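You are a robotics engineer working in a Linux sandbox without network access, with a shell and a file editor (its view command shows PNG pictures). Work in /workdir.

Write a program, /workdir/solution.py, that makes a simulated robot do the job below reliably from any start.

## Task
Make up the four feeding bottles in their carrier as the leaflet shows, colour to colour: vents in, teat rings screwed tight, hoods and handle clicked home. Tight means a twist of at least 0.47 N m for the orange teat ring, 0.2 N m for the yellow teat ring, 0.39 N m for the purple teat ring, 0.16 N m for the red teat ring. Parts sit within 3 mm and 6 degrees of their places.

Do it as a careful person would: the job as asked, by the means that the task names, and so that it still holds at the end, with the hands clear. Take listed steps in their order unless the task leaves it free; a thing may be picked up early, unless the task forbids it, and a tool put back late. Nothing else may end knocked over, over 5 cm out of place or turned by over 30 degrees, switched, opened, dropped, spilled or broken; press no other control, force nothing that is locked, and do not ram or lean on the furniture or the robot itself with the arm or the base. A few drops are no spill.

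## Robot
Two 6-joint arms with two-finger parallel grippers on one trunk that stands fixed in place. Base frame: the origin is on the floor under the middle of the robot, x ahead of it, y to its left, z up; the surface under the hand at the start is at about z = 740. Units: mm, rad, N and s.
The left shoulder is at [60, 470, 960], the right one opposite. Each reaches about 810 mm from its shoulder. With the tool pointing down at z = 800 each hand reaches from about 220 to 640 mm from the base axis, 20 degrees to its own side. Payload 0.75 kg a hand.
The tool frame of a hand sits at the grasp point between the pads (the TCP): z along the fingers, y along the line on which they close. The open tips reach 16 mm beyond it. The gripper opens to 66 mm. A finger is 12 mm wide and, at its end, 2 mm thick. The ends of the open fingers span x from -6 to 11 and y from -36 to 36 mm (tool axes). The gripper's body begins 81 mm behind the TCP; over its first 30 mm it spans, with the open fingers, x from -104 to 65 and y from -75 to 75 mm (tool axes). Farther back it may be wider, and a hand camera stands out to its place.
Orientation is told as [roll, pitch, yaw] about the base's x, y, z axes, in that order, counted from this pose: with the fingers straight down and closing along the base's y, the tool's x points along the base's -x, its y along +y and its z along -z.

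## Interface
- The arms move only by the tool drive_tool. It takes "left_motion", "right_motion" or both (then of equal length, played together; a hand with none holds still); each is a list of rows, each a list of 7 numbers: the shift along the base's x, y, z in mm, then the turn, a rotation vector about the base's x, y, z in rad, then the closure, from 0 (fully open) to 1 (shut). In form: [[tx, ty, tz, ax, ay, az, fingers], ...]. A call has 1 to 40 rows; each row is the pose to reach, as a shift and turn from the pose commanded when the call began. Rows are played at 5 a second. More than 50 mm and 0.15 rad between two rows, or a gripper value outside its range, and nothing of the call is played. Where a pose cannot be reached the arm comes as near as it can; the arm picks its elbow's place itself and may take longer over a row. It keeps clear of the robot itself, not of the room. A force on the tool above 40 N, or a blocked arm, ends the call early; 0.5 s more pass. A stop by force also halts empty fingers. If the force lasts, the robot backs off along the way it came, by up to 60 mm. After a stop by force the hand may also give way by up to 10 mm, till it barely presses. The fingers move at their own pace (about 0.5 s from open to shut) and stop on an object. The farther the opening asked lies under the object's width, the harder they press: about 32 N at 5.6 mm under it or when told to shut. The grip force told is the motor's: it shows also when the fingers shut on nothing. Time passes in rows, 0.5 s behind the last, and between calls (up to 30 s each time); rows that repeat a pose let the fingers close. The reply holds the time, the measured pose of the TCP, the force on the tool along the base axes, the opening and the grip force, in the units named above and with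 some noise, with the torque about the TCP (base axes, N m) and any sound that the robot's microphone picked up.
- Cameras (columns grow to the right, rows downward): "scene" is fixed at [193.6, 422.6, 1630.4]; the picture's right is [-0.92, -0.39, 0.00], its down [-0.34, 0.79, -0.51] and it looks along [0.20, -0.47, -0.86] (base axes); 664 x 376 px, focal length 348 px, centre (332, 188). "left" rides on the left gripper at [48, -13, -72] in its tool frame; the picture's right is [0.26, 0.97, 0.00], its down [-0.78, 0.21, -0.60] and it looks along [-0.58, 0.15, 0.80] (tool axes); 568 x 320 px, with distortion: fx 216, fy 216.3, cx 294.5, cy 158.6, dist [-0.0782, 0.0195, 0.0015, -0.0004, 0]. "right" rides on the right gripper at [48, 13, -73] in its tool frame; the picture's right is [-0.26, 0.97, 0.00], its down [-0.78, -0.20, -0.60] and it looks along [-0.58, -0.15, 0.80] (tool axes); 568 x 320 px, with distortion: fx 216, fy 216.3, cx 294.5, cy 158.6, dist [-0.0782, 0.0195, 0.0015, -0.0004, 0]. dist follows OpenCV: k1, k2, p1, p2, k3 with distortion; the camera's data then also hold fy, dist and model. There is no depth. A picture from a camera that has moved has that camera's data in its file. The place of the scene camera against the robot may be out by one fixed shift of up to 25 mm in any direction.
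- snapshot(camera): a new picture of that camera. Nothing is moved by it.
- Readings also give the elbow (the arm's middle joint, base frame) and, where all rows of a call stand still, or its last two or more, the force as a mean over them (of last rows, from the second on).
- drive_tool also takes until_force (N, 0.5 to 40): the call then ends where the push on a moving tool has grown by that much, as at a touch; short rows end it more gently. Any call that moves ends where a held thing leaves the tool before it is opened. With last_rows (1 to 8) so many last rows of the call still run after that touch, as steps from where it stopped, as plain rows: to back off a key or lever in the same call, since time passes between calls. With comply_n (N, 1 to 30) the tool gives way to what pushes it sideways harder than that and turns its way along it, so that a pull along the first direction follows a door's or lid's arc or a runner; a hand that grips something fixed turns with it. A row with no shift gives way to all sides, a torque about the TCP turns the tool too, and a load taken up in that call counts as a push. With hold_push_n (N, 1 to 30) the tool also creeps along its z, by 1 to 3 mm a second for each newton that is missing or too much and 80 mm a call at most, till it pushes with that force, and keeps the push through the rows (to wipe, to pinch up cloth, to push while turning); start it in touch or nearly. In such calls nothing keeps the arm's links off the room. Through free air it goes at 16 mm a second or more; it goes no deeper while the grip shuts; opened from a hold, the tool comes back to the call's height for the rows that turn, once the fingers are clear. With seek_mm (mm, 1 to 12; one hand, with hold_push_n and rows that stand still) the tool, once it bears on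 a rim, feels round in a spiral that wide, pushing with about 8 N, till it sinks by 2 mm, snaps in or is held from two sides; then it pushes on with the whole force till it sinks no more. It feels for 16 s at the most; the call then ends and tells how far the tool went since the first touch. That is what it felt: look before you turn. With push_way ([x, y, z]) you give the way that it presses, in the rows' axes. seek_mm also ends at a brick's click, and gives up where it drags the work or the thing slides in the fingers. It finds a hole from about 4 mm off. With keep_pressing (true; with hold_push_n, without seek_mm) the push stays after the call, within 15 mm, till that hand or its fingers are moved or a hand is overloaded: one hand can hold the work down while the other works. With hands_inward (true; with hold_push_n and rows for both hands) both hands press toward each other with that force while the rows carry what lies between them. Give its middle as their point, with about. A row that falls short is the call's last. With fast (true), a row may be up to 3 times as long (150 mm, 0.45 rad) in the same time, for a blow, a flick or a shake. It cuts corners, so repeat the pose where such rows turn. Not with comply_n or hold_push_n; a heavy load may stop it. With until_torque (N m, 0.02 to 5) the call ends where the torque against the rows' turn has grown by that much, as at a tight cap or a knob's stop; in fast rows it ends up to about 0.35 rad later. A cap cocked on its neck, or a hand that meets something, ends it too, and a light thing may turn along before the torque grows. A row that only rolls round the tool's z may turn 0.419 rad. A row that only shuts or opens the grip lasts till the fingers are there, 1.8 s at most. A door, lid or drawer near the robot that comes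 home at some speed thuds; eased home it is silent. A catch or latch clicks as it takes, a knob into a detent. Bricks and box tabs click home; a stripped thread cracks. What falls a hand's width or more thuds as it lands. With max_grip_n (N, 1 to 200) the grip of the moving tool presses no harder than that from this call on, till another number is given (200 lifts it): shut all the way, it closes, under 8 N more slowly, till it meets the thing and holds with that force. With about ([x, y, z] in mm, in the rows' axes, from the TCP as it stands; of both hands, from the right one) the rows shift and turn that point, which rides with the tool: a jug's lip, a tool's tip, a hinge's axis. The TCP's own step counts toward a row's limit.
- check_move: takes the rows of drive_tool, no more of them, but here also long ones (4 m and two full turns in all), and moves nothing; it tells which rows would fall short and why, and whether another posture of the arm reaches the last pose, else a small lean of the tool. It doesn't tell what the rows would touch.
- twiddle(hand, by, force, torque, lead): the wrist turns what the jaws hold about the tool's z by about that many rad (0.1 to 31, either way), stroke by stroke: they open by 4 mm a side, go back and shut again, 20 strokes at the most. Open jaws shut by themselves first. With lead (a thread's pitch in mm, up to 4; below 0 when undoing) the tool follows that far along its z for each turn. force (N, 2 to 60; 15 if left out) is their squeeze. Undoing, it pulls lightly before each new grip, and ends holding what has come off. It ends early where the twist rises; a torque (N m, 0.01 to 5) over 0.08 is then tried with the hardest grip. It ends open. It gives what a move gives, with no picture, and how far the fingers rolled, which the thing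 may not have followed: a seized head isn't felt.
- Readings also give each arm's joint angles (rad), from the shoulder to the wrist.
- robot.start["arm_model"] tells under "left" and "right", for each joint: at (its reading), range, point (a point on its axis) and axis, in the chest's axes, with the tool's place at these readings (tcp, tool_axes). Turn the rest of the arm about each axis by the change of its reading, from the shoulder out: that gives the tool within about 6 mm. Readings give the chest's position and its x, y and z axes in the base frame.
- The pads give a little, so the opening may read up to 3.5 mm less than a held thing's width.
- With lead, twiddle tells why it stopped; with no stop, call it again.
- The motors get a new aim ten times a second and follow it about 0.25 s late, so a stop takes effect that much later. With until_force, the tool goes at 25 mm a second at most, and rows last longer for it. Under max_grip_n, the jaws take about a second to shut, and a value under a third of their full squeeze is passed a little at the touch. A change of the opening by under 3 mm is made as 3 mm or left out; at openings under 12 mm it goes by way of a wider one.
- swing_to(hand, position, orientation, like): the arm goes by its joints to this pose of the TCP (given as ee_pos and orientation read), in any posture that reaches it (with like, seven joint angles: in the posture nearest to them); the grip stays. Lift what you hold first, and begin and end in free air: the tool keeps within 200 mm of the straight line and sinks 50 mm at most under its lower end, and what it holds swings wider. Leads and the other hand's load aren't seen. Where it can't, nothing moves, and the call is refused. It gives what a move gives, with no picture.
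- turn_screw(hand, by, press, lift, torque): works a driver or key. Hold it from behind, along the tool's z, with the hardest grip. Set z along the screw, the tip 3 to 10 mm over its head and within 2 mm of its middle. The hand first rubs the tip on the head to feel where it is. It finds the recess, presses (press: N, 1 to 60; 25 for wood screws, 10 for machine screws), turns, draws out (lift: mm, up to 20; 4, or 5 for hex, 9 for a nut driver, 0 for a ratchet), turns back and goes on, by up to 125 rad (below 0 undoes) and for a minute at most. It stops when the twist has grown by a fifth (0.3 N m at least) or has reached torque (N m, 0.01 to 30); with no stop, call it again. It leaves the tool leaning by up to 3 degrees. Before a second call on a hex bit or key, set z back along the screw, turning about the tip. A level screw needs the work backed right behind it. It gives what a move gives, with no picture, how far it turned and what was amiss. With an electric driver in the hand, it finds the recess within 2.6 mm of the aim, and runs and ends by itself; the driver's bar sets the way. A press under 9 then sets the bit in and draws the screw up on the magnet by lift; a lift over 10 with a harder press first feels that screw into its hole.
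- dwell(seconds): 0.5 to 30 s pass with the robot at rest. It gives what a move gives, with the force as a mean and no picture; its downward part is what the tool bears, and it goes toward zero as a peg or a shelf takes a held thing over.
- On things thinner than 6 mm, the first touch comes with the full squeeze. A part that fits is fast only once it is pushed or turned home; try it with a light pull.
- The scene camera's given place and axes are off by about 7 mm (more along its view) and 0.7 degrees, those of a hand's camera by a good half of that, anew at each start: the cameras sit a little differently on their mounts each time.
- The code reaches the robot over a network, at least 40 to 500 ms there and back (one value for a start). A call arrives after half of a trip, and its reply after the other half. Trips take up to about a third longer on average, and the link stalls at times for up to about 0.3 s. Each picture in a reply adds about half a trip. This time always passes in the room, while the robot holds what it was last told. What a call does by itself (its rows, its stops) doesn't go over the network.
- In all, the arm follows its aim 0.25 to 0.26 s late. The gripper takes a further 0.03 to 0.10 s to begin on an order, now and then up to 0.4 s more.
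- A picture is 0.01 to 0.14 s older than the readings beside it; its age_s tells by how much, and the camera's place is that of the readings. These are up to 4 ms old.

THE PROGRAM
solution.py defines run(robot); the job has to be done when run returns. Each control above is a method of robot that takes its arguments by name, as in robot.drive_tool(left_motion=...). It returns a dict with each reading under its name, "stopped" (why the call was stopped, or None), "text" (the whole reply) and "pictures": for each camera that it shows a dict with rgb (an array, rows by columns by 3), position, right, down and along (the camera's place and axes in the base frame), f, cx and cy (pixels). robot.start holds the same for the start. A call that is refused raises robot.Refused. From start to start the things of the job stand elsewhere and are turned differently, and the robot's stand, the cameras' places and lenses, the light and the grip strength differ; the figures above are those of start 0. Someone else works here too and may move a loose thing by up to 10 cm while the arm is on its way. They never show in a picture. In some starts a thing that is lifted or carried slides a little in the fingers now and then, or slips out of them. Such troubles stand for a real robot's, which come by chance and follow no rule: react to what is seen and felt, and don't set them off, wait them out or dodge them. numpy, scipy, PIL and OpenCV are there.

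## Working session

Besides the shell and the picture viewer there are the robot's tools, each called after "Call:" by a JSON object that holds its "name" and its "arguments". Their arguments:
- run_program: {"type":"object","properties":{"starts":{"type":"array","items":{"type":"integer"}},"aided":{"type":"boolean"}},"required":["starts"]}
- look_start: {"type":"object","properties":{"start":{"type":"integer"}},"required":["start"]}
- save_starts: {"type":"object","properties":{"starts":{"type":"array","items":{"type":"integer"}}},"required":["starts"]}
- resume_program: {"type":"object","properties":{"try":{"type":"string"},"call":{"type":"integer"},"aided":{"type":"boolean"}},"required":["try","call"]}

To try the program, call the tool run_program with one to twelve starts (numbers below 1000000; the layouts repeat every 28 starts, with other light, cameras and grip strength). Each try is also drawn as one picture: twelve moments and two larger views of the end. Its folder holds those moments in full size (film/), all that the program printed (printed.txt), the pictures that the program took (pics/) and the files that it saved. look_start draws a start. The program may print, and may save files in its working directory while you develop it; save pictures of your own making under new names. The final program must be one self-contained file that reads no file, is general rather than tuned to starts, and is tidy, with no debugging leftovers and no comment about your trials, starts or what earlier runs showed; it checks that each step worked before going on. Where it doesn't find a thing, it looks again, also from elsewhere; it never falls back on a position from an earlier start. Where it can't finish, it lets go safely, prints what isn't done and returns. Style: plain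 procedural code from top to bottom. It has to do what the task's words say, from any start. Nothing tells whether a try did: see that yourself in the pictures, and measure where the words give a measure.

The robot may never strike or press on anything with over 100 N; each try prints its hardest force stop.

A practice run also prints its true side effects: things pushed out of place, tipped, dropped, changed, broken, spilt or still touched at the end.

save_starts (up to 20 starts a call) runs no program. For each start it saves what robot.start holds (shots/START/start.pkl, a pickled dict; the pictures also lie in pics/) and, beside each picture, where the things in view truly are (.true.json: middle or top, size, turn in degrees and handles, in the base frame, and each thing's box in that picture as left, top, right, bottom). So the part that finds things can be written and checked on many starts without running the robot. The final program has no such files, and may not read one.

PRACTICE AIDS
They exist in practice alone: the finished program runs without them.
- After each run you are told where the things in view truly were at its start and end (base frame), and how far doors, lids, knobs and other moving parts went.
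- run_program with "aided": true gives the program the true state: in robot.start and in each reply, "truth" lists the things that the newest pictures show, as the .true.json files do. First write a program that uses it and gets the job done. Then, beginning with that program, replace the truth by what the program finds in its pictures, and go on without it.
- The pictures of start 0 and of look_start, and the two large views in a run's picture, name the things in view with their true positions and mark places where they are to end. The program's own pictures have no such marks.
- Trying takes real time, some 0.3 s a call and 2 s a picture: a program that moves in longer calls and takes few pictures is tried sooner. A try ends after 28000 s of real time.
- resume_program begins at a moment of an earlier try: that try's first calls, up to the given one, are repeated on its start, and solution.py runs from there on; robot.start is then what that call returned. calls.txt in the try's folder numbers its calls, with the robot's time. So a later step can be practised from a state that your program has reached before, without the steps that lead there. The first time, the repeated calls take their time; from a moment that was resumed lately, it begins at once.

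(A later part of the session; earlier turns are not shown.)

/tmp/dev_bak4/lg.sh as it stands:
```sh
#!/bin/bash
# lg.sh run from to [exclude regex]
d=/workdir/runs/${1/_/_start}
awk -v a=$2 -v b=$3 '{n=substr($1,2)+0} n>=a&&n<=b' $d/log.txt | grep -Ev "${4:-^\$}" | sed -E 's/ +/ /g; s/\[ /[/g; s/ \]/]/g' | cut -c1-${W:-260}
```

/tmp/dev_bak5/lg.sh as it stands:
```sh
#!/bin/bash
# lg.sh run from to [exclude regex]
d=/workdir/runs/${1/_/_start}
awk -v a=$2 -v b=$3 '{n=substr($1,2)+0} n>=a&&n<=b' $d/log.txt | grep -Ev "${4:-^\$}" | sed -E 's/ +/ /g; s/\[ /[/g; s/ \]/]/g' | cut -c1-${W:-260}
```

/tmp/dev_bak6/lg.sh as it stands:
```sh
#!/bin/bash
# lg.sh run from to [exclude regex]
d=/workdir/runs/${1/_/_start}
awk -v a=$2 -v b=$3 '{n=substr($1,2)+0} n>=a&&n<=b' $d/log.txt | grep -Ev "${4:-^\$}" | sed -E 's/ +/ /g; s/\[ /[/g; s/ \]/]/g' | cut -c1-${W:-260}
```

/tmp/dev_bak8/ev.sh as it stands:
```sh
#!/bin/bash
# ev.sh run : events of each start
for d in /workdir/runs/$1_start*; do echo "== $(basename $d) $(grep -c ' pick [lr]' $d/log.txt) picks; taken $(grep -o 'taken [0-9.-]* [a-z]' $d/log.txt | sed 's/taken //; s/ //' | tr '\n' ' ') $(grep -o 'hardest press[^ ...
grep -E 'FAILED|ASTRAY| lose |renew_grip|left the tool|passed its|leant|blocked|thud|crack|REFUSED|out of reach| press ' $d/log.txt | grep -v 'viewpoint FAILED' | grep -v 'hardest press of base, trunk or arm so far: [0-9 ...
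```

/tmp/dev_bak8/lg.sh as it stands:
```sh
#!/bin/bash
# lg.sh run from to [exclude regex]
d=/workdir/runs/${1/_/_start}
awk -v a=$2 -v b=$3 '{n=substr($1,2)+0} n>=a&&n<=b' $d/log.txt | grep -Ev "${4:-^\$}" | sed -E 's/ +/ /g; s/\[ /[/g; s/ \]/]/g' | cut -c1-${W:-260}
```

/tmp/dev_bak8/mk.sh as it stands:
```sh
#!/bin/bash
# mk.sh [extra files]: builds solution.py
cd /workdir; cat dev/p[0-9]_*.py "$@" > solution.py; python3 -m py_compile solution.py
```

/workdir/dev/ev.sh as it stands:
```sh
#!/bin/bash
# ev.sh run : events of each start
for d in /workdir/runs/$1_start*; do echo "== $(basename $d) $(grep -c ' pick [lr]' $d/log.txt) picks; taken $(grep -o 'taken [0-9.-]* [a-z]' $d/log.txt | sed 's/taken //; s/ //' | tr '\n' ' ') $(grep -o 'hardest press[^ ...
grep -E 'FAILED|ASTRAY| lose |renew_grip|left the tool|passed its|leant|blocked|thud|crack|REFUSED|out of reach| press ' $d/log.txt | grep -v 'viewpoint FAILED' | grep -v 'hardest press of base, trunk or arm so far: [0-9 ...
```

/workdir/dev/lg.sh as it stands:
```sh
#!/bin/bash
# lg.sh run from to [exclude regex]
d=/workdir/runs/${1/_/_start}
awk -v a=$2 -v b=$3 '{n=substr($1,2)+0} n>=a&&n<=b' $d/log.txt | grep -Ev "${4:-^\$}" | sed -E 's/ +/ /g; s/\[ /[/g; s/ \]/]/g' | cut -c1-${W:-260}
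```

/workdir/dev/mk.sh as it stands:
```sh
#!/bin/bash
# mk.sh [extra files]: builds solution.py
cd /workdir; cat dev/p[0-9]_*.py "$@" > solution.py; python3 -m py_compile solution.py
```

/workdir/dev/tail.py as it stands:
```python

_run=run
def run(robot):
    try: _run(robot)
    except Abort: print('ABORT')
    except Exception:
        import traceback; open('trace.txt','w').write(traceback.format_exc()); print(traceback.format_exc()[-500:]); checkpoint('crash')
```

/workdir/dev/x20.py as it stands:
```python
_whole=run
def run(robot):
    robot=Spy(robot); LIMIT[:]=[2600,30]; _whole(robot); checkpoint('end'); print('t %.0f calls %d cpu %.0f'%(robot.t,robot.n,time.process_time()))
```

```bash
tail -n +11 /tmp/bash_jobs.1000/d6aa5fd70ec6/stdout; cat /tmp/bash_jobs.1000/d6aa5fd70ec6/stderr
```

```text
== 3 OK {pick: 24, call: 372, t: 975, look: 191, swing: 10} cpu 71
   Ve:l73/30 Ve:l73/20 Ve:l73/80 Ve:l73/90 LONG yBo:l106/10 ~ SHORT HO SHORT SHORT pHo:r14/40f rHo:r14/20f oHo:r14/10 yHo:r14/10f Ha:r187/70
== 16 OK {pick: 26, call: 407, t: 1076, look: 210, swing: 10} cpu 94
   Ve:r73/40 Ve:l28/80f ~ Ve:l73/40 Ve:l73/90 Ve:l28/80<10> ~ Ve:l73/80 pBo:r106/20 ~ SHORT ~ pBo:r106/20 oBo:r106/10 ~ SHORT HO SHORT SHORT rHo:r14/30f pHo:r14/20f yHo:r14/10f oHo:r14/0 Ha:r187/60f
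== 18 OK {pick: 26, call: 400, t: 1040, look: 204, swing: 10} cpu 97
   Ve:l73/60f Ve:l73/40f Ve:l73/80f Ve:l48/100f ~ Ve:l73/80 pBo:r106/20 ~ pBo:l74/88 pRi:r7/20f ~ pRi:r7/0 ~ pBo:r106/20 rBo:l74/88<6> rRi:r7/0 oBo:r106/10 ~ SHORT HO SHORT rHo:r14/50 yHo:r14/30f pHo:r14/30f oHo:r14/10 Ha:r187/60f
== 19 OK {pick: 26, call: 403, t: 1086, look: 207, swing: 12} cpu 87
   Ve:l73/30 Ve:l73/40 Ve:l73/80<6> Ve:l28/100f ~ Ve:l73/80 LONG SHORT LONG SHORT oHo:r14/40 pHo:r14/40f yHo:r14/30f rHo:r14/20f Ha:r187/50
== 20 OK {pick: 24, call: 374, t: 985, look: 194, swing: 8} cpu 75
   Ve:l73/50 Ve:l73/40 Ve:l73/30 Ve:l73/60f<10> yBo:r106/30 ~ SHORT ~ yBo:r106/30 SHORT rBo:r106/10 ~ SHORT HO SHORT oHo:r14/40 pHo:r14/30f yHo:r14/20f rHo:r14/10 Ha:r187/50f
== 23 OK {pick: 25, call: 390, t: 1032, look: 196, swing: 12} cpu 78
   Ve:l73/60f Ve:r73/40 Ve:l73/80 Ve:l73/80<7> rBo:r106/20 ~ SHORT ~ rBo:r106/20 yBo:l74/88<6> yRi:r7/0 pBo:r106/0 ~ pBo:l74/88 pRi:r7/20f ~ pRi:r7/0 HO SHORT yHo:r14/30 oHo:r14/20 rHo:r14/10 pHo:r14/0 Ha:r187/60f
== 25 OK {pick: 24, call: 371, t: 986, look: 194, swing: 8} cpu 85
   Ve:l73/40 Ve:l73/80<7> Ve:l73/70<8> Ve:l73/40<15> LONG rBo:l106/30 ~ SHORT HO SHORT SHORT oHo:r14/30f yHo:r14/20f pHo:r14/20f rHo:r14/0 Ha:r187/50f
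== 26 OK {pick: 25, call: 389, t: 1031, look: 202, swing: 12} cpu 78
   Ve:l73/30 Ve:l73/80<10> Ve:l28/80f ~ Ve:l73/80 Ve:l73/50f LONG rBo:l106/20 ~ SHORT HO SHORT SHORT oHo:r14/40 pHo:r14/20f yHo:r14/20f rHo:r14/0 Ha:r187/50f
== 0 OK {pick: 24, call: 373, t: 974, look: 194, swing: 8} cpu 73
   Ve:l73/60 Ve:r73/40 Ve:l73/50 Ve:l73/80 pBo:r106/30 ~ SHORT ~ pBo:r106/30 oBo:r106/10 ~ SHORT HO SHORT SHORT rHo:r14/50 pHo:r14/30f yHo:r14/30f oHo:r14/10 Ha:r187/70f
== 1 OK {pick: 24, call: 374, t: 982, look: 194, swing: 8} cpu 77
   Ve:r73/40 Ve:l73/40 Ve:l73/80 Ve:l73/70f<6> yBo:r106/20 ~ SHORT ~ yBo:r106/20 rBo:r106/10 ~ SHORT HO SHORT SHORT oHo:r14/40 yHo:r14/30f pHo:r14/30f rHo:r14/10 Ha:r187/60f
== 4 OK {pick: 24, call: 374, t: 998, look: 194, swing: 12} cpu 48
   Ve:l73/60f Ve:l73/80f Ve:l73/90<5> Ve:l73/50f<7> LONG pBo:l106/40 ~ SHORT HO SHORT SHORT yHo:r14/40 oHo:r14/30f rHo:r14/30 pHo:r14/10 Ha:r187/60f
== 5 OK {pick: 26, call: 395, t: 1030, look: 198, swing: 12} cpu 85
   Ve:l73/40f Ve:l73/30 Ve:l73/30f Ve:l73/80f LONG SHORT LONG SHORT oHo:r14/0 ~ oHo:l14/30 pHo:r14/50 yHo:r14/50 rHo:r14/30f Ha:r187/90
== 6 OK {pick: 24, call: 374, t: 998, look: 194, swing: 10} cpu 63
   Ve:l73/40 Ve:l73/50f<5> Ve:l73/50f<6> Ve:l73/60<6> LONG rBo:l106/30 ~ SHORT HO SHORT SHORT oHo:r14/40f yHo:r14/30 pHo:r14/30f rHo:r14/10 Ha:r187/70
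== 7 OK {pick: 25, call: 384, t: 1014, look: 196, swing: 12} cpu 79
   Ve:l73/40 Ve:l73/20 Ve:l73/20 Ve:l73/70 LONG LONG SHORT SHORT oHo:r14/50 pHo:r14/40f yHo:r14/40f rHo:r14/20f Ha:r187/70
== 8 OK {pick: 25, call: 390, t: 1055, look: 199, swing: 14} cpu 83
   Ve:l73/30 Ve:l73/100 Ve:l73/80 Ve:l73/80 LONG SHORT LONG SHORT oHo:r14/40 pHo:r14/40f yHo:r14/30f rHo:r14/10 Ha:r187/50f
== 9 OK {pick: 24, call: 376, t: 990, look: 194, swing: 8} cpu 80
   Ve:l73/50 Ve:l73/50 Ve:r73/40 Ve:l73/80f rBo:r106/30 ~ SHORT ~ rBo:r106/30 pBo:r106/10 ~ SHORT<12> HO SHORT SHORT yHo:r14/40f rHo:r14/30f oHo:r14/20 pHo:r14/10 Ha:r187/50

real	11m1.760s
user	20m11.587s
sys	0m38.006s
```

```bash
cd /workdir; rm -rf /tmp/dev_bak9; cp -r dev /tmp/dev_bak9; dev/mk.sh dev/dbg.py dev/x20.py dev/tail.py; df -h /workdir | tail -1; du -sh runs
```

```text
/dev/vda        252G   11G   71G  14% /
8.2G	runs
```

Call:
{"name": "run_program", "arguments": {"starts": [44,46,47,48,49,50,51,52,53,54], "aided": true}}

```text
start 44: the program ran to its end; ended at 1355 s after 941 calls; force stops 0; side effects: none; picture: runs/032_start44/film.png
truly, at the start (base frame, mm): bottle carrier middle [440.0, -38.0, 758.0], turned 107.0 degrees; orange banded bottle middle [441.0, 203.0, 800.0], turned -96.0 degrees; vent tube middle [387.0, 326.0, 755.0], turned -174.0 degrees; yellow banded bottle middle [454.0, 334.0, 800.0], turned -96.0 degrees; vent tube middle [369.0, 397.0, 757.0], turned -140.0 degrees; purple banded bottle middle [434.0, 137.0, 800.0], turned -96.0 degrees; vent tube middle [336.0, 250.0, 755.0], turned -148.0 degrees; red banded bottle middle [448.0, 269.0, 800.0], turned -96.0 degrees; vent tube middle [330.0, 148.0, 781.0], turned 84.0 degrees; orange teat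 ring middle [349.0, -309.0, 772.0], turned 102.0 degrees; orange hood middle [458.0, -421.0, 768.0], turned 102.0 degrees; yellow teat ring middle [376.0, -438.0, 772.0], turned 102.0 degrees; yellow hood middle [445.0, -356.0, 768.0], turned 102.0 degrees; purple teat ring middle [335.0, -244.0, 772.0], turned 102.0 degrees; purple hood middle [431.0, -292.0, 768.0], turned 102.0 degrees; red teat ring middle [362.0, -374.0, 772.0], turned 102.0 degrees
truly, at the end (base frame, mm): bottle carrier middle [441.0, -41.0, 758.0], turned 107.0 degrees; orange banded bottle middle [412.0, -97.0, 802.0], turned -45.0 degrees; vent tube middle [385.0, -9.0, 825.0], turned 5.0 degrees; yellow banded bottle middle [385.0, -9.0, 802.0], turned -158.0 degrees; vent tube middle [473.0, 16.0, 825.0], turned 54.0 degrees; purple banded bottle middle [498.0, -71.0, 802.0], turned 179.0 degrees; vent tube middle [412.0, -97.0, 825.0], turned 116.0 degrees; red banded bottle middle [472.0, 16.0, 802.0], turned -115.0 degrees; vent tube middle [498.0, -72.0, 825.0], turned 52.0 degrees; orange teat ring middle [412.0, -97.0, 874.0], turned 141.0 degrees; orange hood middle [412.0, -97.0, 883.0], turned 141.0 degrees; yellow teat ring middle [385.0, -9.0, 874.0], turned 132.0 degrees; yellow hood middle [385.0, -9.0, 883.0], turned 122.0 degrees; purple teat ring middle [498.0, -71.0, 874.0], turned -38.0 degrees; purple hood middle [498.0, -71.0, 883.0], turned -162.0 degrees; red teat ring middle [472.0, 16.0, 874.0], turned 120.0 degrees
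t 1355 calls 941 cpu 140

start 46: the program ran to its end; ended at 1249 s after 874 calls; force stops 0; side effects: none; picture: runs/032_start46/film.png
truly, at the start (base frame, mm): bottle carrier middle [503.0, -26.0, 758.0], turned 84.0 degrees; orange banded bottle middle [426.0, 207.0, 800.0], turned -95.0 degrees; vent tube middle [332.0, 347.0, 781.0], turned 85.0 degrees; yellow banded bottle middle [447.0, 351.0, 800.0], turned 87.0 degrees; vent tube middle [349.0, 282.0, 755.0], turned 147.0 degrees; purple banded bottle middle [421.0, 141.0, 800.0], turned -95.0 degrees; vent tube middle [287.0, 235.0, 759.0], turned 111.0 degrees; red banded bottle middle [432.0, 273.0, 800.0], turned -95.0 degrees; vent tube middle [316.0, 150.0, 781.0], turned 85.0 degrees; orange teat ring middle [332.0, -300.0, 772.0], turned 89.0 degrees; orange hood middle [415.0, -433.0, 768.0], turned 89.0 degrees; yellow teat ring middle [331.0, -432.0, 772.0], turned 89.0 degrees; yellow hood middle [416.0, -367.0, 768.0], turned 89.0 degrees; purple teat ring middle [333.0, -234.0, 772.0], turned 89.0 degrees; purple hood middle [416.0, -301.0, 768.0], turned 89.0 degrees; red teat ring middle [332.0, -366.0, 772.0], turned 89.0 degrees
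truly, at the end (base frame, mm): bottle carrier middle [501.0, -25.0, 758.0], turned 85.0 degrees; orange banded bottle middle [451.0, -66.0, 802.0], turned 11.0 degrees; vent tube middle [543.0, -74.0, 825.0], turned -154.0 degrees; yellow banded bottle middle [461.0, 23.0, 802.0], turned 23.0 degrees; vent tube middle [450.0, -66.0, 825.0], turned -178.0 degrees; purple banded bottle middle [544.0, -74.0, 802.0], turned -140.0 degrees; vent tube middle [461.0, 24.0, 825.0], turned 15.0 degrees; red banded bottle middle [551.0, 17.0, 802.0], turned 140.0 degrees; vent tube middle [550.0, 18.0, 825.0], turned -145.0 degrees; orange teat ring middle [451.0, -66.0, 874.0], turned -144.0 degrees; orange hood middle [451.0, -66.0, 883.0], turned 93.0 degrees; yellow teat ring middle [461.0, 23.0, 874.0], turned 23.0 degrees; yellow hood middle [461.0, 23.0, 883.0], turned 64.0 degrees; purple teat ring middle [544.0, -74.0, 874.0], turned 35.0 degrees; purple hood middle [544.0, -74.0, 883.0], turned -150.0 degrees; red teat ring middle [551.0, 17.0, 874.0], turned 42.0 degrees
t 1249 calls 874 cpu 132

start 47: the program ran to its end; ended at 1279 s after 874 calls; force stops 0; side effects: none; picture: runs/032_start47/film.png
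truly, at the start (base frame, mm): bottle carrier middle [445.0, 48.0, 758.0], turned -109.0 degrees; orange banded bottle middle [480.0, 302.0, 800.0], turned -90.0 degrees; vent tube middle [436.0, 300.0, 755.0], turned -26.0 degrees; yellow banded bottle middle [450.0, 447.0, 800.0], turned 80.0 degrees; vent tube middle [322.0, 393.0, 757.0], turned -130.0 degrees; purple banded bottle middle [480.0, 236.0, 800.0], turned -90.0 degrees; vent tube middle [354.0, 302.0, 755.0], turned 128.0 degrees; red banded bottle middle [480.0, 368.0, 800.0], turned -90.0 degrees; vent tube middle [375.0, 236.0, 781.0], turned 90.0 degrees; orange teat ring middle [374.0, -197.0, 772.0], turned 84.0 degrees; orange hood middle [444.0, -337.0, 768.0], turned 84.0 degrees; yellow teat ring middle [361.0, -329.0, 772.0], turned 84.0 degrees; yellow hood middle [451.0, -272.0, 768.0], turned 84.0 degrees; purple teat ring middle [381.0, -132.0, 772.0], turned 84.0 degrees; purple hood middle [458.0, -206.0, 768.0], turned 84.0 degrees; red teat ring middle [368.0, -263.0, 772.0], turned 84.0 degrees
truly, at the end (base frame, mm): bottle carrier middle [446.0, 47.0, 758.0], turned -110.0 degrees; orange banded bottle middle [504.0, 75.0, 802.0], turned -117.0 degrees; vent tube middle [505.0, 76.0, 825.0], turned 171.0 degrees; yellow banded bottle middle [473.0, -9.0, 802.0], turned -16.0 degrees; vent tube middle [420.0, 106.0, 825.0], turned -12.0 degrees; purple banded bottle middle [420.0, 106.0, 802.0], turned -100.0 degrees; vent tube middle [388.0, 20.0, 825.0], turned -7.0 degrees; red banded bottle middle [389.0, 21.0, 802.0], turned -133.0 degrees; vent tube middle [473.0, -10.0, 825.0], turned 18.0 degrees; orange teat ring middle [504.0, 75.0, 874.0], turned 32.0 degrees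; orange hood middle [504.0, 75.0, 883.0], turned -5.0 degrees; yellow teat ring middle [473.0, -9.0, 874.0], turned 121.0 degrees; yellow hood middle [473.0, -9.0, 883.0], turned 46.0 degrees; purple teat ring middle [420.0, 106.0, 874.0], turned 76.0 degrees; purple hood middle [420.0, 106.0, 884.0], turned -166.0 degrees; red teat ring middle [389.0, 21.0, 874.0], turned 129.0 degrees
t 1279 calls 874 cpu 125

start 48: the program ran to its end; ended at 1273 s after 813 calls; force stops 0; side effects: none; picture: runs/032_start48/film.png
truly, at the start (base frame, mm): bottle carrier middle [476.0, -19.0, 758.0], turned -99.0 degrees; orange banded bottle middle [478.0, 246.0, 800.0], turned -98.0 degrees; vent tube middle [394.0, 367.0, 755.0], turned 80.0 degrees; yellow banded bottle middle [497.0, 377.0, 800.0], turned -98.0 degrees; vent tube middle [325.0, 333.0, 756.0], turned 82.0 degrees; purple banded bottle middle [468.0, 181.0, 800.0], turned -98.0 degrees; vent tube middle [352.0, 391.0, 756.0], turned -62.0 degrees; red banded bottle middle [488.0, 311.0, 800.0], turned -98.0 degrees; vent tube middle [364.0, 196.0, 781.0], turned 82.0 degrees; orange teat ring middle [389.0, -245.0, 772.0], turned 87.0 degrees; orange hood middle [466.0, -381.0, 768.0], turned 87.0 degrees; yellow teat ring middle [382.0, -377.0, 772.0], turned 87.0 degrees; yellow hood middle [469.0, -315.0, 768.0], turned 87.0 degrees; purple teat ring middle [392.0, -179.0, 772.0], turned 87.0 degrees; purple hood middle [473.0, -250.0, 768.0], turned 87.0 degrees; red teat ring middle [386.0, -311.0, 772.0], turned 87.0 degrees
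truly, at the end (base frame, mm): bottle carrier middle [475.0, -20.0, 758.0], turned -99.0 degrees; orange banded bottle middle [527.0, 17.0, 802.0], turned -106.0 degrees; vent tube middle [515.0, -72.0, 825.0], turned 40.0 degrees; yellow banded bottle middle [514.0, -72.0, 802.0], turned 176.0 degrees; vent tube middle [527.0, 18.0, 825.0], turned 20.0 degrees; purple banded bottle middle [438.0, 31.0, 802.0], turned -121.0 degrees; vent tube middle [437.0, 31.0, 825.0], turned 33.0 degrees; red banded bottle middle [425.0, -58.0, 802.0], turned 2.0 degrees; vent tube middle [425.0, -58.0, 825.0], turned 177.0 degrees; orange teat ring middle [527.0, 17.0, 874.0], turned 34.0 degrees; orange hood middle [527.0, 17.0, 884.0], turned 78.0 degrees; yellow teat ring middle [514.0, -72.0, 874.0], turned 39.0 degrees; yellow hood middle [514.0, -72.0, 883.0], turned 57.0 degrees; purple teat ring middle [438.0, 31.0, 874.0], turned 39.0 degrees; purple hood middle [438.0, 31.0, 883.0], turned -155.0 degrees; red teat ring middle [425.0, -58.0, 874.0], turned 170.0 degrees
t 1273 calls 813 cpu 112

start 49: the program ran to its end; ended at 1372 s after 959 calls; force stops 0; side effects: none; picture: runs/032_start49/film.png
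truly, at the start (base frame, mm): bottle carrier middle [366.0, 47.0, 758.0], turned 95.0 degrees; orange banded bottle middle [408.0, 307.0, 800.0], turned -96.0 degrees; vent tube middle [316.0, 449.0, 781.0], turned 84.0 degrees; yellow banded bottle middle [421.0, 439.0, 800.0], turned -96.0 degrees; vent tube middle [294.0, 408.0, 755.0], turned -69.0 degrees; purple banded bottle middle [401.0, 242.0, 800.0], turned -96.0 degrees; vent tube middle [352.0, 349.0, 755.0], turned -168.0 degrees; red banded bottle middle [414.0, 373.0, 800.0], turned -96.0 degrees; vent tube middle [297.0, 252.0, 781.0], turned 84.0 degrees; orange teat ring middle [322.0, -180.0, 772.0], turned 78.0 degrees; orange hood middle [377.0, -326.0, 768.0], turned 78.0 degrees; yellow teat ring middle [295.0, -309.0, 772.0], turned 78.0 degrees; yellow hood middle [390.0, -262.0, 768.0], turned 78.0 degrees; purple teat ring middle [335.0, -115.0, 772.0], turned 78.0 degrees; purple hood middle [404.0, -197.0, 768.0], turned 78.0 degrees; red teat ring middle [308.0, -244.0, 772.0], turned 78.0 degrees
truly, at the end (base frame, mm): bottle carrier middle [365.0, 49.0, 758.0], turned 95.0 degrees; orange banded bottle middle [323.0, 2.0, 802.0], turned 128.0 degrees; vent tube middle [324.0, 2.0, 825.0], turned -74.0 degrees; yellow banded bottle middle [318.0, 90.0, 802.0], turned -124.0 degrees; vent tube middle [319.0, 90.0, 825.0], turned -119.0 degrees; purple banded bottle middle [415.0, 9.0, 802.0], turned -128.0 degrees; vent tube middle [408.0, 98.0, 825.0], turned 77.0 degrees; red banded bottle middle [407.0, 99.0, 802.0], turned -126.0 degrees; vent tube middle [415.0, 9.0, 825.0], turned 77.0 degrees; orange teat ring middle [323.0, 2.0, 874.0], turned 91.0 degrees; orange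 hood middle [323.0, 2.0, 884.0], turned 115.0 degrees; yellow teat ring middle [318.0, 90.0, 874.0], turned 51.0 degrees; yellow hood middle [318.0, 90.0, 883.0], turned 66.0 degrees; purple teat ring middle [415.0, 9.0, 874.0], turned -169.0 degrees; purple hood middle [415.0, 9.0, 884.0], turned -151.0 degrees; red teat ring middle [407.0, 99.0, 874.0], turned 69.0 degrees
t 1372 calls 959 cpu 155

start 50: the program ran to its end; ended at 1645 s after 972 calls; force stops 0; side effects: none; picture: runs/032_start50/film.png
truly, at the start (base frame, mm): bottle carrier middle [537.0, 122.0, 758.0], turned -89.0 degrees; orange banded bottle middle [505.0, 365.0, 800.0], turned -88.0 degrees; vent tube middle [396.0, 494.0, 781.0], turned 92.0 degrees; yellow banded bottle middle [501.0, 497.0, 800.0], turned -88.0 degrees; vent tube middle [464.0, 402.0, 755.0], turned -156.0 degrees; purple banded bottle middle [507.0, 299.0, 800.0], turned -88.0 degrees; vent tube middle [396.0, 376.0, 755.0], turned 90.0 degrees; red banded bottle middle [503.0, 431.0, 800.0], turned -88.0 degrees; vent tube middle [402.0, 296.0, 781.0], turned 92.0 degrees; orange teat ring middle [400.0, -101.0, 772.0], turned 81.0 degrees; orange hood middle [463.0, -244.0, 768.0], turned 81.0 degrees; yellow teat ring middle [380.0, -231.0, 772.0], turned 81.0 degrees; yellow hood middle [473.0, -178.0, 768.0], turned 81.0 degrees; purple teat ring middle [409.0, -35.0, 772.0], turned 81.0 degrees; purple hood middle [483.0, -113.0, 768.0], turned 81.0 degrees; red teat ring middle [390.0, -166.0, 772.0], turned 81.0 degrees
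truly, at the end (base frame, mm): bottle carrier middle [537.0, 122.0, 758.0], turned -89.0 degrees; orange banded bottle middle [581.0, 167.0, 802.0], turned -118.0 degrees; vent tube middle [580.0, 168.0, 825.0], turned 77.0 degrees; yellow banded bottle middle [583.0, 77.0, 802.0], turned -119.0 degrees; vent tube middle [491.0, 168.0, 825.0], turned 101.0 degrees; purple banded bottle middle [492.0, 168.0, 802.0], turned -111.0 degrees; vent tube middle [494.0, 77.0, 825.0], turned -14.0 degrees; red banded bottle middle [494.0, 77.0, 802.0], turned -173.0 degrees; vent tube middle [584.0, 76.0, 825.0], turned -148.0 degrees; orange teat ring middle [581.0, 167.0, 874.0], turned 37.0 degrees; orange hood middle [581.0, 167.0, 884.0], turned 126.0 degrees; yellow teat ring middle [583.0, 77.0, 874.0], turned 72.0 degrees; yellow hood middle [583.0, 77.0, 883.0], turned 107.0 degrees; purple teat ring middle [492.0, 168.0, 874.0], turned 88.0 degrees; purple hood middle [492.0, 168.0, 884.0], turned -166.0 degrees; red teat ring middle [494.0, 77.0, 874.0], turned 95.0 degrees
t 1644 calls 972 cpu 158

start 51: the program ran to its end; ended at 1269 s after 887 calls; force stops 0; side effects: none; picture: runs/032_start51/film.png
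truly, at the start (base frame, mm): bottle carrier middle [477.0, -50.0, 758.0], turned -11.0 degrees; orange banded bottle middle [457.0, 223.0, 800.0], turned -86.0 degrees; vent tube middle [331.0, 331.0, 755.0], turned -156.0 degrees; yellow banded bottle middle [448.0, 354.0, 800.0], turned -86.0 degrees; vent tube middle [348.0, 281.0, 781.0], turned 94.0 degrees; purple banded bottle middle [462.0, 157.0, 800.0], turned -86.0 degrees; vent tube middle [337.0, 211.0, 755.0], turned -180.0 degrees; red banded bottle middle [453.0, 288.0, 800.0], turned -86.0 degrees; vent tube middle [357.0, 149.0, 781.0], turned 94.0 degrees; orange teat ring middle [408.0, -288.0, 772.0], turned 89.0 degrees; orange hood middle [490.0, -421.0, 768.0], turned 89.0 degrees; yellow teat ring middle [406.0, -420.0, 772.0], turned 89.0 degrees; yellow hood middle [491.0, -355.0, 768.0], turned 89.0 degrees; purple teat ring middle [409.0, -222.0, 772.0], turned 89.0 degrees; purple hood middle [492.0, -289.0, 768.0], turned 89.0 degrees; red teat ring middle [407.0, -354.0, 772.0], turned 89.0 degrees
truly, at the end (base frame, mm): bottle carrier middle [475.0, -52.0, 758.0], turned -10.0 degrees; orange banded bottle middle [440.0, 0.0, 802.0], turned -112.0 degrees; vent tube middle [439.0, -1.0, 825.0], turned 20.0 degrees; yellow banded bottle middle [528.0, -15.0, 802.0], turned -168.0 degrees; vent tube middle [513.0, -103.0, 825.0], turned -173.0 degrees; purple banded bottle middle [423.0, -90.0, 802.0], turned 37.0 degrees; vent tube middle [423.0, -89.0, 825.0], turned 178.0 degrees; red banded bottle middle [513.0, -104.0, 802.0], turned -36.0 degrees; vent tube middle [529.0, -16.0, 825.0], turned 135.0 degrees; orange teat ring middle [440.0, 0.0, 874.0], turned 115.0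 degrees; orange hood middle [440.0, 0.0, 883.0], turned 162.0 degrees; yellow teat ring middle [528.0, -15.0, 874.0], turned 46.0 degrees; yellow hood middle [528.0, -15.0, 883.0], turned 82.0 degrees; purple teat ring middle [423.0, -90.0, 874.0], turned 93.0 degrees; purple hood middle [423.0, -90.0, 883.0], turned 114.0 degrees; red teat ring middle [513.0, -104.0, 874.0], turned -21.0 degrees
t 1269 calls 887 cpu 133

start 52: the program ran to its end; ended at 1342 s after 962 calls; force stops 0; side effects: none; picture: runs/032_start52/film.png
truly, at the start (base frame, mm): bottle carrier middle [357.0, 116.0, 758.0], turned 170.0 degrees; orange banded bottle middle [430.0, 355.0, 800.0], turned -85.0 degrees; vent tube middle [331.0, 494.0, 755.0], turned -99.0 degrees; yellow banded bottle middle [418.0, 486.0, 800.0], turned -85.0 degrees; vent tube middle [296.0, 408.0, 755.0], turned 1.0 degrees; purple banded bottle middle [436.0, 289.0, 800.0], turned -85.0 degrees; vent tube middle [357.0, 347.0, 755.0], turned 10.0 degrees; red banded bottle middle [424.0, 420.0, 800.0], turned -85.0 degrees; vent tube middle [331.0, 279.0, 781.0], turned 95.0 degrees; orange teat ring middle [315.0, -134.0, 772.0], turned 90.0 degrees; orange hood middle [400.0, -265.0, 768.0], turned 90.0 degrees; yellow teat ring middle [317.0, -266.0, 772.0], turned 90.0 degrees; yellow hood middle [400.0, -199.0, 768.0], turned 90.0 degrees; purple teat ring middle [315.0, -68.0, 772.0], turned 90.0 degrees; purple hood middle [399.0, -133.0, 768.0], turned 90.0 degrees; red teat ring middle [316.0, -200.0, 772.0], turned 90.0 degrees
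truly, at the end (base frame, mm): bottle carrier middle [358.0, 115.0, 758.0], turned 170.0 degrees; orange banded bottle middle [396.0, 64.0, 802.0], turned -105.0 degrees; vent tube middle [307.0, 79.0, 825.0], turned 31.0 degrees; yellow banded bottle middle [307.0, 78.0, 802.0], turned -98.0 degrees; vent tube middle [323.0, 166.0, 825.0], turned -27.0 degrees; purple banded bottle middle [409.0, 151.0, 802.0], turned -107.0 degrees; vent tube middle [409.0, 152.0, 825.0], turned -86.0 degrees; red banded bottle middle [323.0, 167.0, 802.0], turned -126.0 degrees; vent tube middle [395.0, 64.0, 825.0], turned 92.0 degrees; orange teat ring middle [396.0, 64.0, 874.0], turned 65.0 degrees; orange hood middle [396.0, 64.0, 884.0], turned 52.0 degrees; yellow teat ring middle [307.0, 78.0, 874.0], turned 94.0 degrees; yellow hood middle [307.0, 78.0, 883.0], turned 65.0 degrees; purple teat ring middle [409.0, 151.0, 874.0], turned 76.0 degrees; purple hood middle [409.0, 151.0, 883.0], turned 23.0 degrees; red teat ring middle [323.0, 167.0, 874.0], turned 85.0 degrees
t 1342 calls 962 cpu 142

start 53: the program ran to its end; ended at 1433 s after 891 calls; force stops 0; side effects: none; picture: runs/032_start53/film.png
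truly, at the start (base frame, mm): bottle carrier middle [428.0, -18.0, 758.0], turned -82.0 degrees; orange banded bottle middle [481.0, 211.0, 800.0], turned -97.0 degrees; vent tube middle [413.0, 363.0, 755.0], turned 44.0 degrees; yellow banded bottle middle [498.0, 342.0, 800.0], turned -97.0 degrees; vent tube middle [404.0, 318.0, 755.0], turned -90.0 degrees; purple banded bottle middle [473.0, 146.0, 800.0], turned -97.0 degrees; vent tube middle [337.0, 211.0, 755.0], turned 165.0 degrees; red banded bottle middle [489.0, 277.0, 800.0], turned -97.0 degrees; vent tube middle [368.0, 159.0, 781.0], turned 83.0 degrees; orange teat ring middle [345.0, -269.0, 772.0], turned 90.0 degrees; orange hood middle [428.0, -401.0, 768.0], turned 90.0 degrees; yellow teat ring middle [344.0, -401.0, 772.0], turned 90.0 degrees; yellow hood middle [428.0, -335.0, 768.0], turned 90.0 degrees; purple teat ring middle [345.0, -203.0, 772.0], turned 90.0 degrees; purple hood middle [429.0, -269.0, 768.0], turned 90.0 degrees; red teat ring middle [344.0, -335.0, 772.0], turned 90.0 degrees
truly, at the end (base frame, mm): bottle carrier middle [406.0, 6.0, 758.0], turned -90.0 degrees; orange banded bottle middle [452.0, 52.0, 802.0], turned -128.0 degrees; vent tube middle [451.0, 53.0, 825.0], turned 27.0 degrees; yellow banded bottle middle [451.0, -41.0, 802.0], turned 130.0 degrees; vent tube middle [362.0, 53.0, 825.0], turned 60.0 degrees; purple banded bottle middle [361.0, 52.0, 802.0], turned -105.0 degrees; vent tube middle [361.0, -39.0, 825.0], turned 32.0 degrees; red banded bottle middle [362.0, -38.0, 802.0], turned -47.0 degrees; vent tube middle [452.0, -41.0, 825.0], turned -51.0 degrees; orange teat ring middle [452.0, 52.0, 874.0], turned 33.0 degrees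; orange hood middle [452.0, 52.0, 883.0], turned 42.0 degrees; yellow teat ring middle [451.0, -41.0, 874.0], turned 40.0 degrees; yellow hood middle [451.0, -41.0, 883.0], turned 128.0 degrees; purple teat ring middle [361.0, 52.0, 874.0], turned 41.0 degrees; purple hood middle [361.0, 52.0, 883.0], turned -140.0 degrees; red teat ring middle [362.0, -38.0, 874.0], turned 99.0 degrees
t 1433 calls 891 cpu 127

start 54: the program ran to its end; ended at 1527 s after 1125 calls; force stops 0; side effects: none; picture: runs/032_start54/film.png
truly, at the start (base frame, mm): bottle carrier middle [417.0, 9.0, 758.0], turned -89.0 degrees; orange banded bottle middle [486.0, 242.0, 800.0], turned -87.0 degrees; vent tube middle [424.0, 248.0, 755.0], turned -8.0 degrees; yellow banded bottle middle [479.0, 374.0, 800.0], turned -87.0 degrees; vent tube middle [362.0, 240.0, 755.0], turned 33.0 degrees; purple banded bottle middle [490.0, 176.0, 800.0], turned -87.0 degrees; vent tube middle [328.0, 331.0, 757.0], turned -46.0 degrees; red banded bottle middle [482.0, 308.0, 800.0], turned -87.0 degrees; vent tube middle [385.0, 170.0, 781.0], turned 93.0 degrees; orange teat ring middle [341.0, -217.0, 772.0], turned 76.0 degrees; orange hood middle [392.0, -365.0, 768.0], turned 76.0 degrees; yellow teat ring middle [310.0, -345.0, 772.0], turned 76.0 degrees; yellow hood middle [407.0, -301.0, 768.0], turned 76.0 degrees; purple teat ring middle [356.0, -153.0, 772.0], turned 76.0 degrees; purple hood middle [422.0, -236.0, 768.0], turned 76.0 degrees; red teat ring middle [325.0, -281.0, 772.0], turned 76.0 degrees
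truly, at the end (base frame, mm): bottle carrier middle [418.0, 7.0, 758.0], turned -89.0 degrees; orange banded bottle middle [464.0, 52.0, 802.0], turned -113.0 degrees; vent tube middle [373.0, 53.0, 825.0], turned -39.0 degrees; yellow banded bottle middle [462.0, -37.0, 802.0], turned -123.0 degrees; vent tube middle [464.0, 52.0, 825.0], turned 12.0 degrees; purple banded bottle middle [373.0, 53.0, 802.0], turned -114.0 degrees; vent tube middle [375.0, -38.0, 825.0], turned 34.0 degrees; red banded bottle middle [375.0, -39.0, 802.0], turned -85.0 degrees; vent tube middle [462.0, -36.0, 825.0], turned 107.0 degrees; orange teat ring middle [464.0, 52.0, 874.0], turned 34.0 degrees; orange hood middle [464.0, 52.0, 884.0], turned 114.0 degrees; yellow teat ring middle [462.0, -37.0, 874.0], turned 40.0 degrees; yellow hood middle [462.0, -37.0, 883.0], turned 141.0 degrees; purple teat ring middle [373.0, 53.0, 874.0], turned 63.0 degrees; purple hood middle [373.0, 53.0, 883.0], turned -142.0 degrees; red teat ring middle [375.0, -39.0, 874.0], turned 74.0 degrees
Not done: the handle is not clicked home
t 1527 calls 1125 cpu 161
```

```bash
cd /workdir/dev; W=1000 ./ev.sh 032
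```

```text
== 032_start44 26 picks; taken 0.54p 0.61o 0.38r 0.32y  
848 press yellow hood 48;

== 032_start46 26 picks; taken 0.56p 0.27r 0.66o 0.32y  
237 !! drive left hand out of reach, approached as far as the arm can:;238 pick !;

== 032_start47 26 picks; taken 0.34y 0.66o 0.29r 0.52p  
714 place !;714 place !;

== 032_start48 24 picks; taken 0.32y 0.55o 0.26r 0.53p  

== 032_start49 29 picks; taken 0.49p 0.62o 0.29r 0.34y  
270 !! drive left hand out of reach, approached as far as the arm can:;270 pick !;277 pick !;288 !! drive left hand out of reach, approached as far as the arm can:;289 pick !;889 press orange hood 48;

== 032_start50 28 picks; taken 0.31y 0.63o 0.25r 0.52p  
439 renew_grip orange bottle orange ring ;449 renew_grip orange bottle orange ring ;

== 032_start51 25 picks; taken 0.28r 0.33y 0.56p 0.56o  

== 032_start52 28 picks; taken 0.59o 0.57p 0.32y 0.26r  
232 !! drive left hand out of reach, approached as far as the arm can:;233 pick !;240 !! drive left hand out of reach, approached as far as the arm can:;241 pick !;576 ASTRAY yellow bottle  ;577 start_thread !;577 ASTRAY yellow bottle  ;896 press yellow hood 48;

== 032_start53 25 picks; taken 0.32y 0.27r 0.65o 0.53p  
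499 aim_at ! right 37.00 carrier False;499 place !;

== 032_start54 28 picks; taken 0.31y 0.26r 0.57o 0.52p  
171 !! drive left hand out of reach, approached as far as the arm can:;172 pick !;745 confirm !;826 press purple hood 48;842 click_hood !;1012 place !;1072 place !;1082 !! drive heard: thud;1091 click_handle !;1099 click_handle !;1107 click_handle !;1115 click_handle !;1123 click_handle !;
```

```bash
cd /workdir/dev; W=170 ./lg.sh 032_54 940 1125 'viewpoint|route' | cut -c1-170 | head -130
```

```text
[940 1245] lean -10 [0.4 0.8 5.4] [-1.2 -1.7 10.6] True
[941 1246] lean -18 [0.2 -0.7 -1.6] [-1. -2.6 13.6] True
[942 1248] !! drive heard: snap
[942 1248] lean -24 [0.2 -0.3 -2.5] [0.3 0.5 18.5] True
[945 1252] confirm red hood [0. 0. 14.] right
[946 1252] look r 0.3s ok12 
[947 1252] look l 0.3s ok12 
[947 1252] seen at [0.1 -0.2 0.5] [0.1 -0.]
[947 1252] put_down left
[947 1252] put_down right
[947 1252] click_handle handle
[947 1252] grip h187 tilt 50 flip 1
[947 1252] pick right handle 10 54
[949 1260] look r 0.2s ok6 
[952 1264] settle [0.2 1.4 -1.2] -> [-0.3 0. 2.7 0.3 -0.3 -0.] 2
[953 1264] look r 0.2s ok6 
[956 1267] shut r 15.0 32.5
[958 1269] look r 0.2s ok10 
[958 1269] place right carrier [0. 0. 8.] True
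[960 1272] look r 0.2s ok3 
[961 1272] look l 0.3s ok13 
[965 1276] look r 0.2s ok3 
[966 1276] look l 0.3s ok13 
[969 1279] settle [-0.4 1. 0.2] -> [-1.4 0.8 0.4 -0.3 -0.1 0.1] 3
[972 1286] look l 0.3s ok12 
[974 1291] look r 0.2s ok4 
[975 1291] look l 0.3s ok13 
[977 1297] look l 0.3s ok14 
[979 1299] lower 19 [1.1 3.1 8.6] [-0.6 -1.1 6.3] False
[982 1302] look l 0.4s ok12 
[984 1308] look r 0.3s ok4 
[985 1308] look l 0.3s ok13 
[987 1314] look l 0.4s ok14 
[990 1317] settle [-1.8 -5. -7.1] -> [0. -0.7 -1.2 0.1 -0.3 0.5] 3
[991 1317] look r 0.3s ok4 
[992 1317] look l 0.5s ok14 
[993 1319] lower 19 [1.7 1.6 8.8] [0.8 -1.1 5.1] False
[996 1322] look l 0.4s ok12 
[998 1327] look r 0.2s ok5 
[999 1327] look l 0.3s ok13 
[1001 1333] look l 0.6s ok14 
[1005 1336] look r 0.2s ok4 
[1006 1336] look l 0.3s ok14 
[1009 1340] settle [-0.1 0.6 0.6] -> [0.3 0.1 1.6 0.3 -0.7 -0.2] 3
[1010 1341] lower 19 [2.1 1.8 8.5] [0.6 1. 8.7] False
[1012 1345] place FAILED
[1012 1345] place right carrier [0. 0. 8.] True
[1015 1348] look r 0.2s ok3 
[1016 1348] look l 0.3s ok12 
[1018 1350] look r 0.2s ok3 
[1019 1350] look l 0.4s ok12 
[1022 1353] settle [-0.3 0.9 0.5] -> [1.2 0. 2.4 0.3 -0.4 -0.1] 3
[1025 1358] look l 0.3s ok12 
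[1027 1363] look r 0.5s ok6 
[1028 1363] look l 0.3s ok13 
[1030 1369] look l 0.3s ok14 
[1033 1372] settle [-0.1 -0.1 -1.4] -> [0.1 -1. -1.4 -0.2 0.4 -0.3] 3
[1034 1374] lower 19 [2.2 1.5 8.6] [0.1 0. 6.5] False
[1037 1377] look l 0.4s ok12 
[1039 1382] look r 0.2s ok4 
[1040 1382] look l 0.2s ok13 
[1042 1388] look l 0.3s ok14 
[1045 1391] settle [-4.6 -2.7 -8.5] -> [3.1 -1.5 2.3 0.6 -0.5 -0.4] 3
[1046 1391] look r 0.2s ok6 
[1047 1391] look l 0.3s ok14 
[1051 1394] look r 0.2s ok5 
[1052 1394] look l 0.3s ok13 
[1053 1396] lower 19 [2.4 2.5 8.7] [-0.6 -1.3 5.3] False
[1056 1399] look l 0.2s ok12 
[1058 1404] look r 0.2s ok4 
[1059 1404] look l 0.2s ok13 
[1061 1410] look l 0.3s ok14 
[1064 1413] settle [-4.2 -2.3 -7.9] -> [-0.6 -0.7 1.2 -0.2 0. 0.3] 3
[1065 1413] look r 0.2s ok6 
[1066 1413] look l 0.3s ok14 
[1070 1418] lower 19 [2.3 2.8 8.6] [-0.8 -0.1 8.3] False
[1072 1422] place FAILED
[1072 1422] put_down right
[1073 1422] look r 0.2s ok3 
[1073 1422] place right None [329. -279.3 744.]
[1075 1426] look r 0.2s ok4 
[1077 1428] settle [3.6 -1.2 -3.8] -> [1. -1.1 0.1 -0.3 -0.7 -0.2] 2
[1078 1429] lower 4 [-1.1 0.3 1.1] [0.8 0.5 2.2] True
[1079 1430] lower -0 [-1.9 0.1 0.5] [0.8 0.3 2.1] True
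[1080 1431] settle [1.9 -0.1 -0.5] -> [1.7 -0.3 0.5 -0. -0.3 -0.2] 1
[1082 1434] !! drive heard: thud
[1083 1434] look r 0.4s ok3 
[1085 1436] look r 0.1s ok1 
[1087 1440] look r 0.1s ok1 
[1089 1445] look r 0.1s ok1 
[1091 1449] look r 0.1s ok1 
[1091 1449] click_handle FAILED
[1091 1449] put_down left
[1091 1449] put_down right
[1091 1449] click_handle handle
[1093 1454] look r 0.1s ok1 
[1095 1458] look r 0.1s ok1 
[1097 1463] look r 0.1s ok1 
[1099 1467] look r 0.2s ok1 
[1099 1467] click_handle FAILED
[1099 1467] put_down left
[1099 1467] put_down right
[1099 1467] click_handle handle
[1101 1472] look r 0.1s ok1 
[1103 1476] look r 0.2s ok1 
[1105 1481] look r 0.1s ok1 
[1107 1485] look r 0.1s ok1 
[1107 1485] click_handle FAILED
[1107 1485] put_down left
[1107 1485] put_down right
[1107 1485] click_handle handle
[1109 1490] look r 0.1s ok1 
[1111 1494] look r 0.1s ok1 
[1113 1499] look r 0.1s ok1 
[1115 1503] look r 0.1s ok1 
[1115 1503] click_handle FAILED
[1115 1503] put_down left
[1115 1503] put_down right
[1115 1503] click_handle handle
[1117 1508] look r 0.1s ok1 
[1119 1512] look r 0.1s ok1 
[1121 1517] look r 0.1s ok1 
[1123 1521] look r 0.1s ok1 
[1123 1521] click_handle FAILED
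[1123 1521] put_down left
[1123 1521] rest left
[1124 1524] put_down right
[1124 1524] rest right
```

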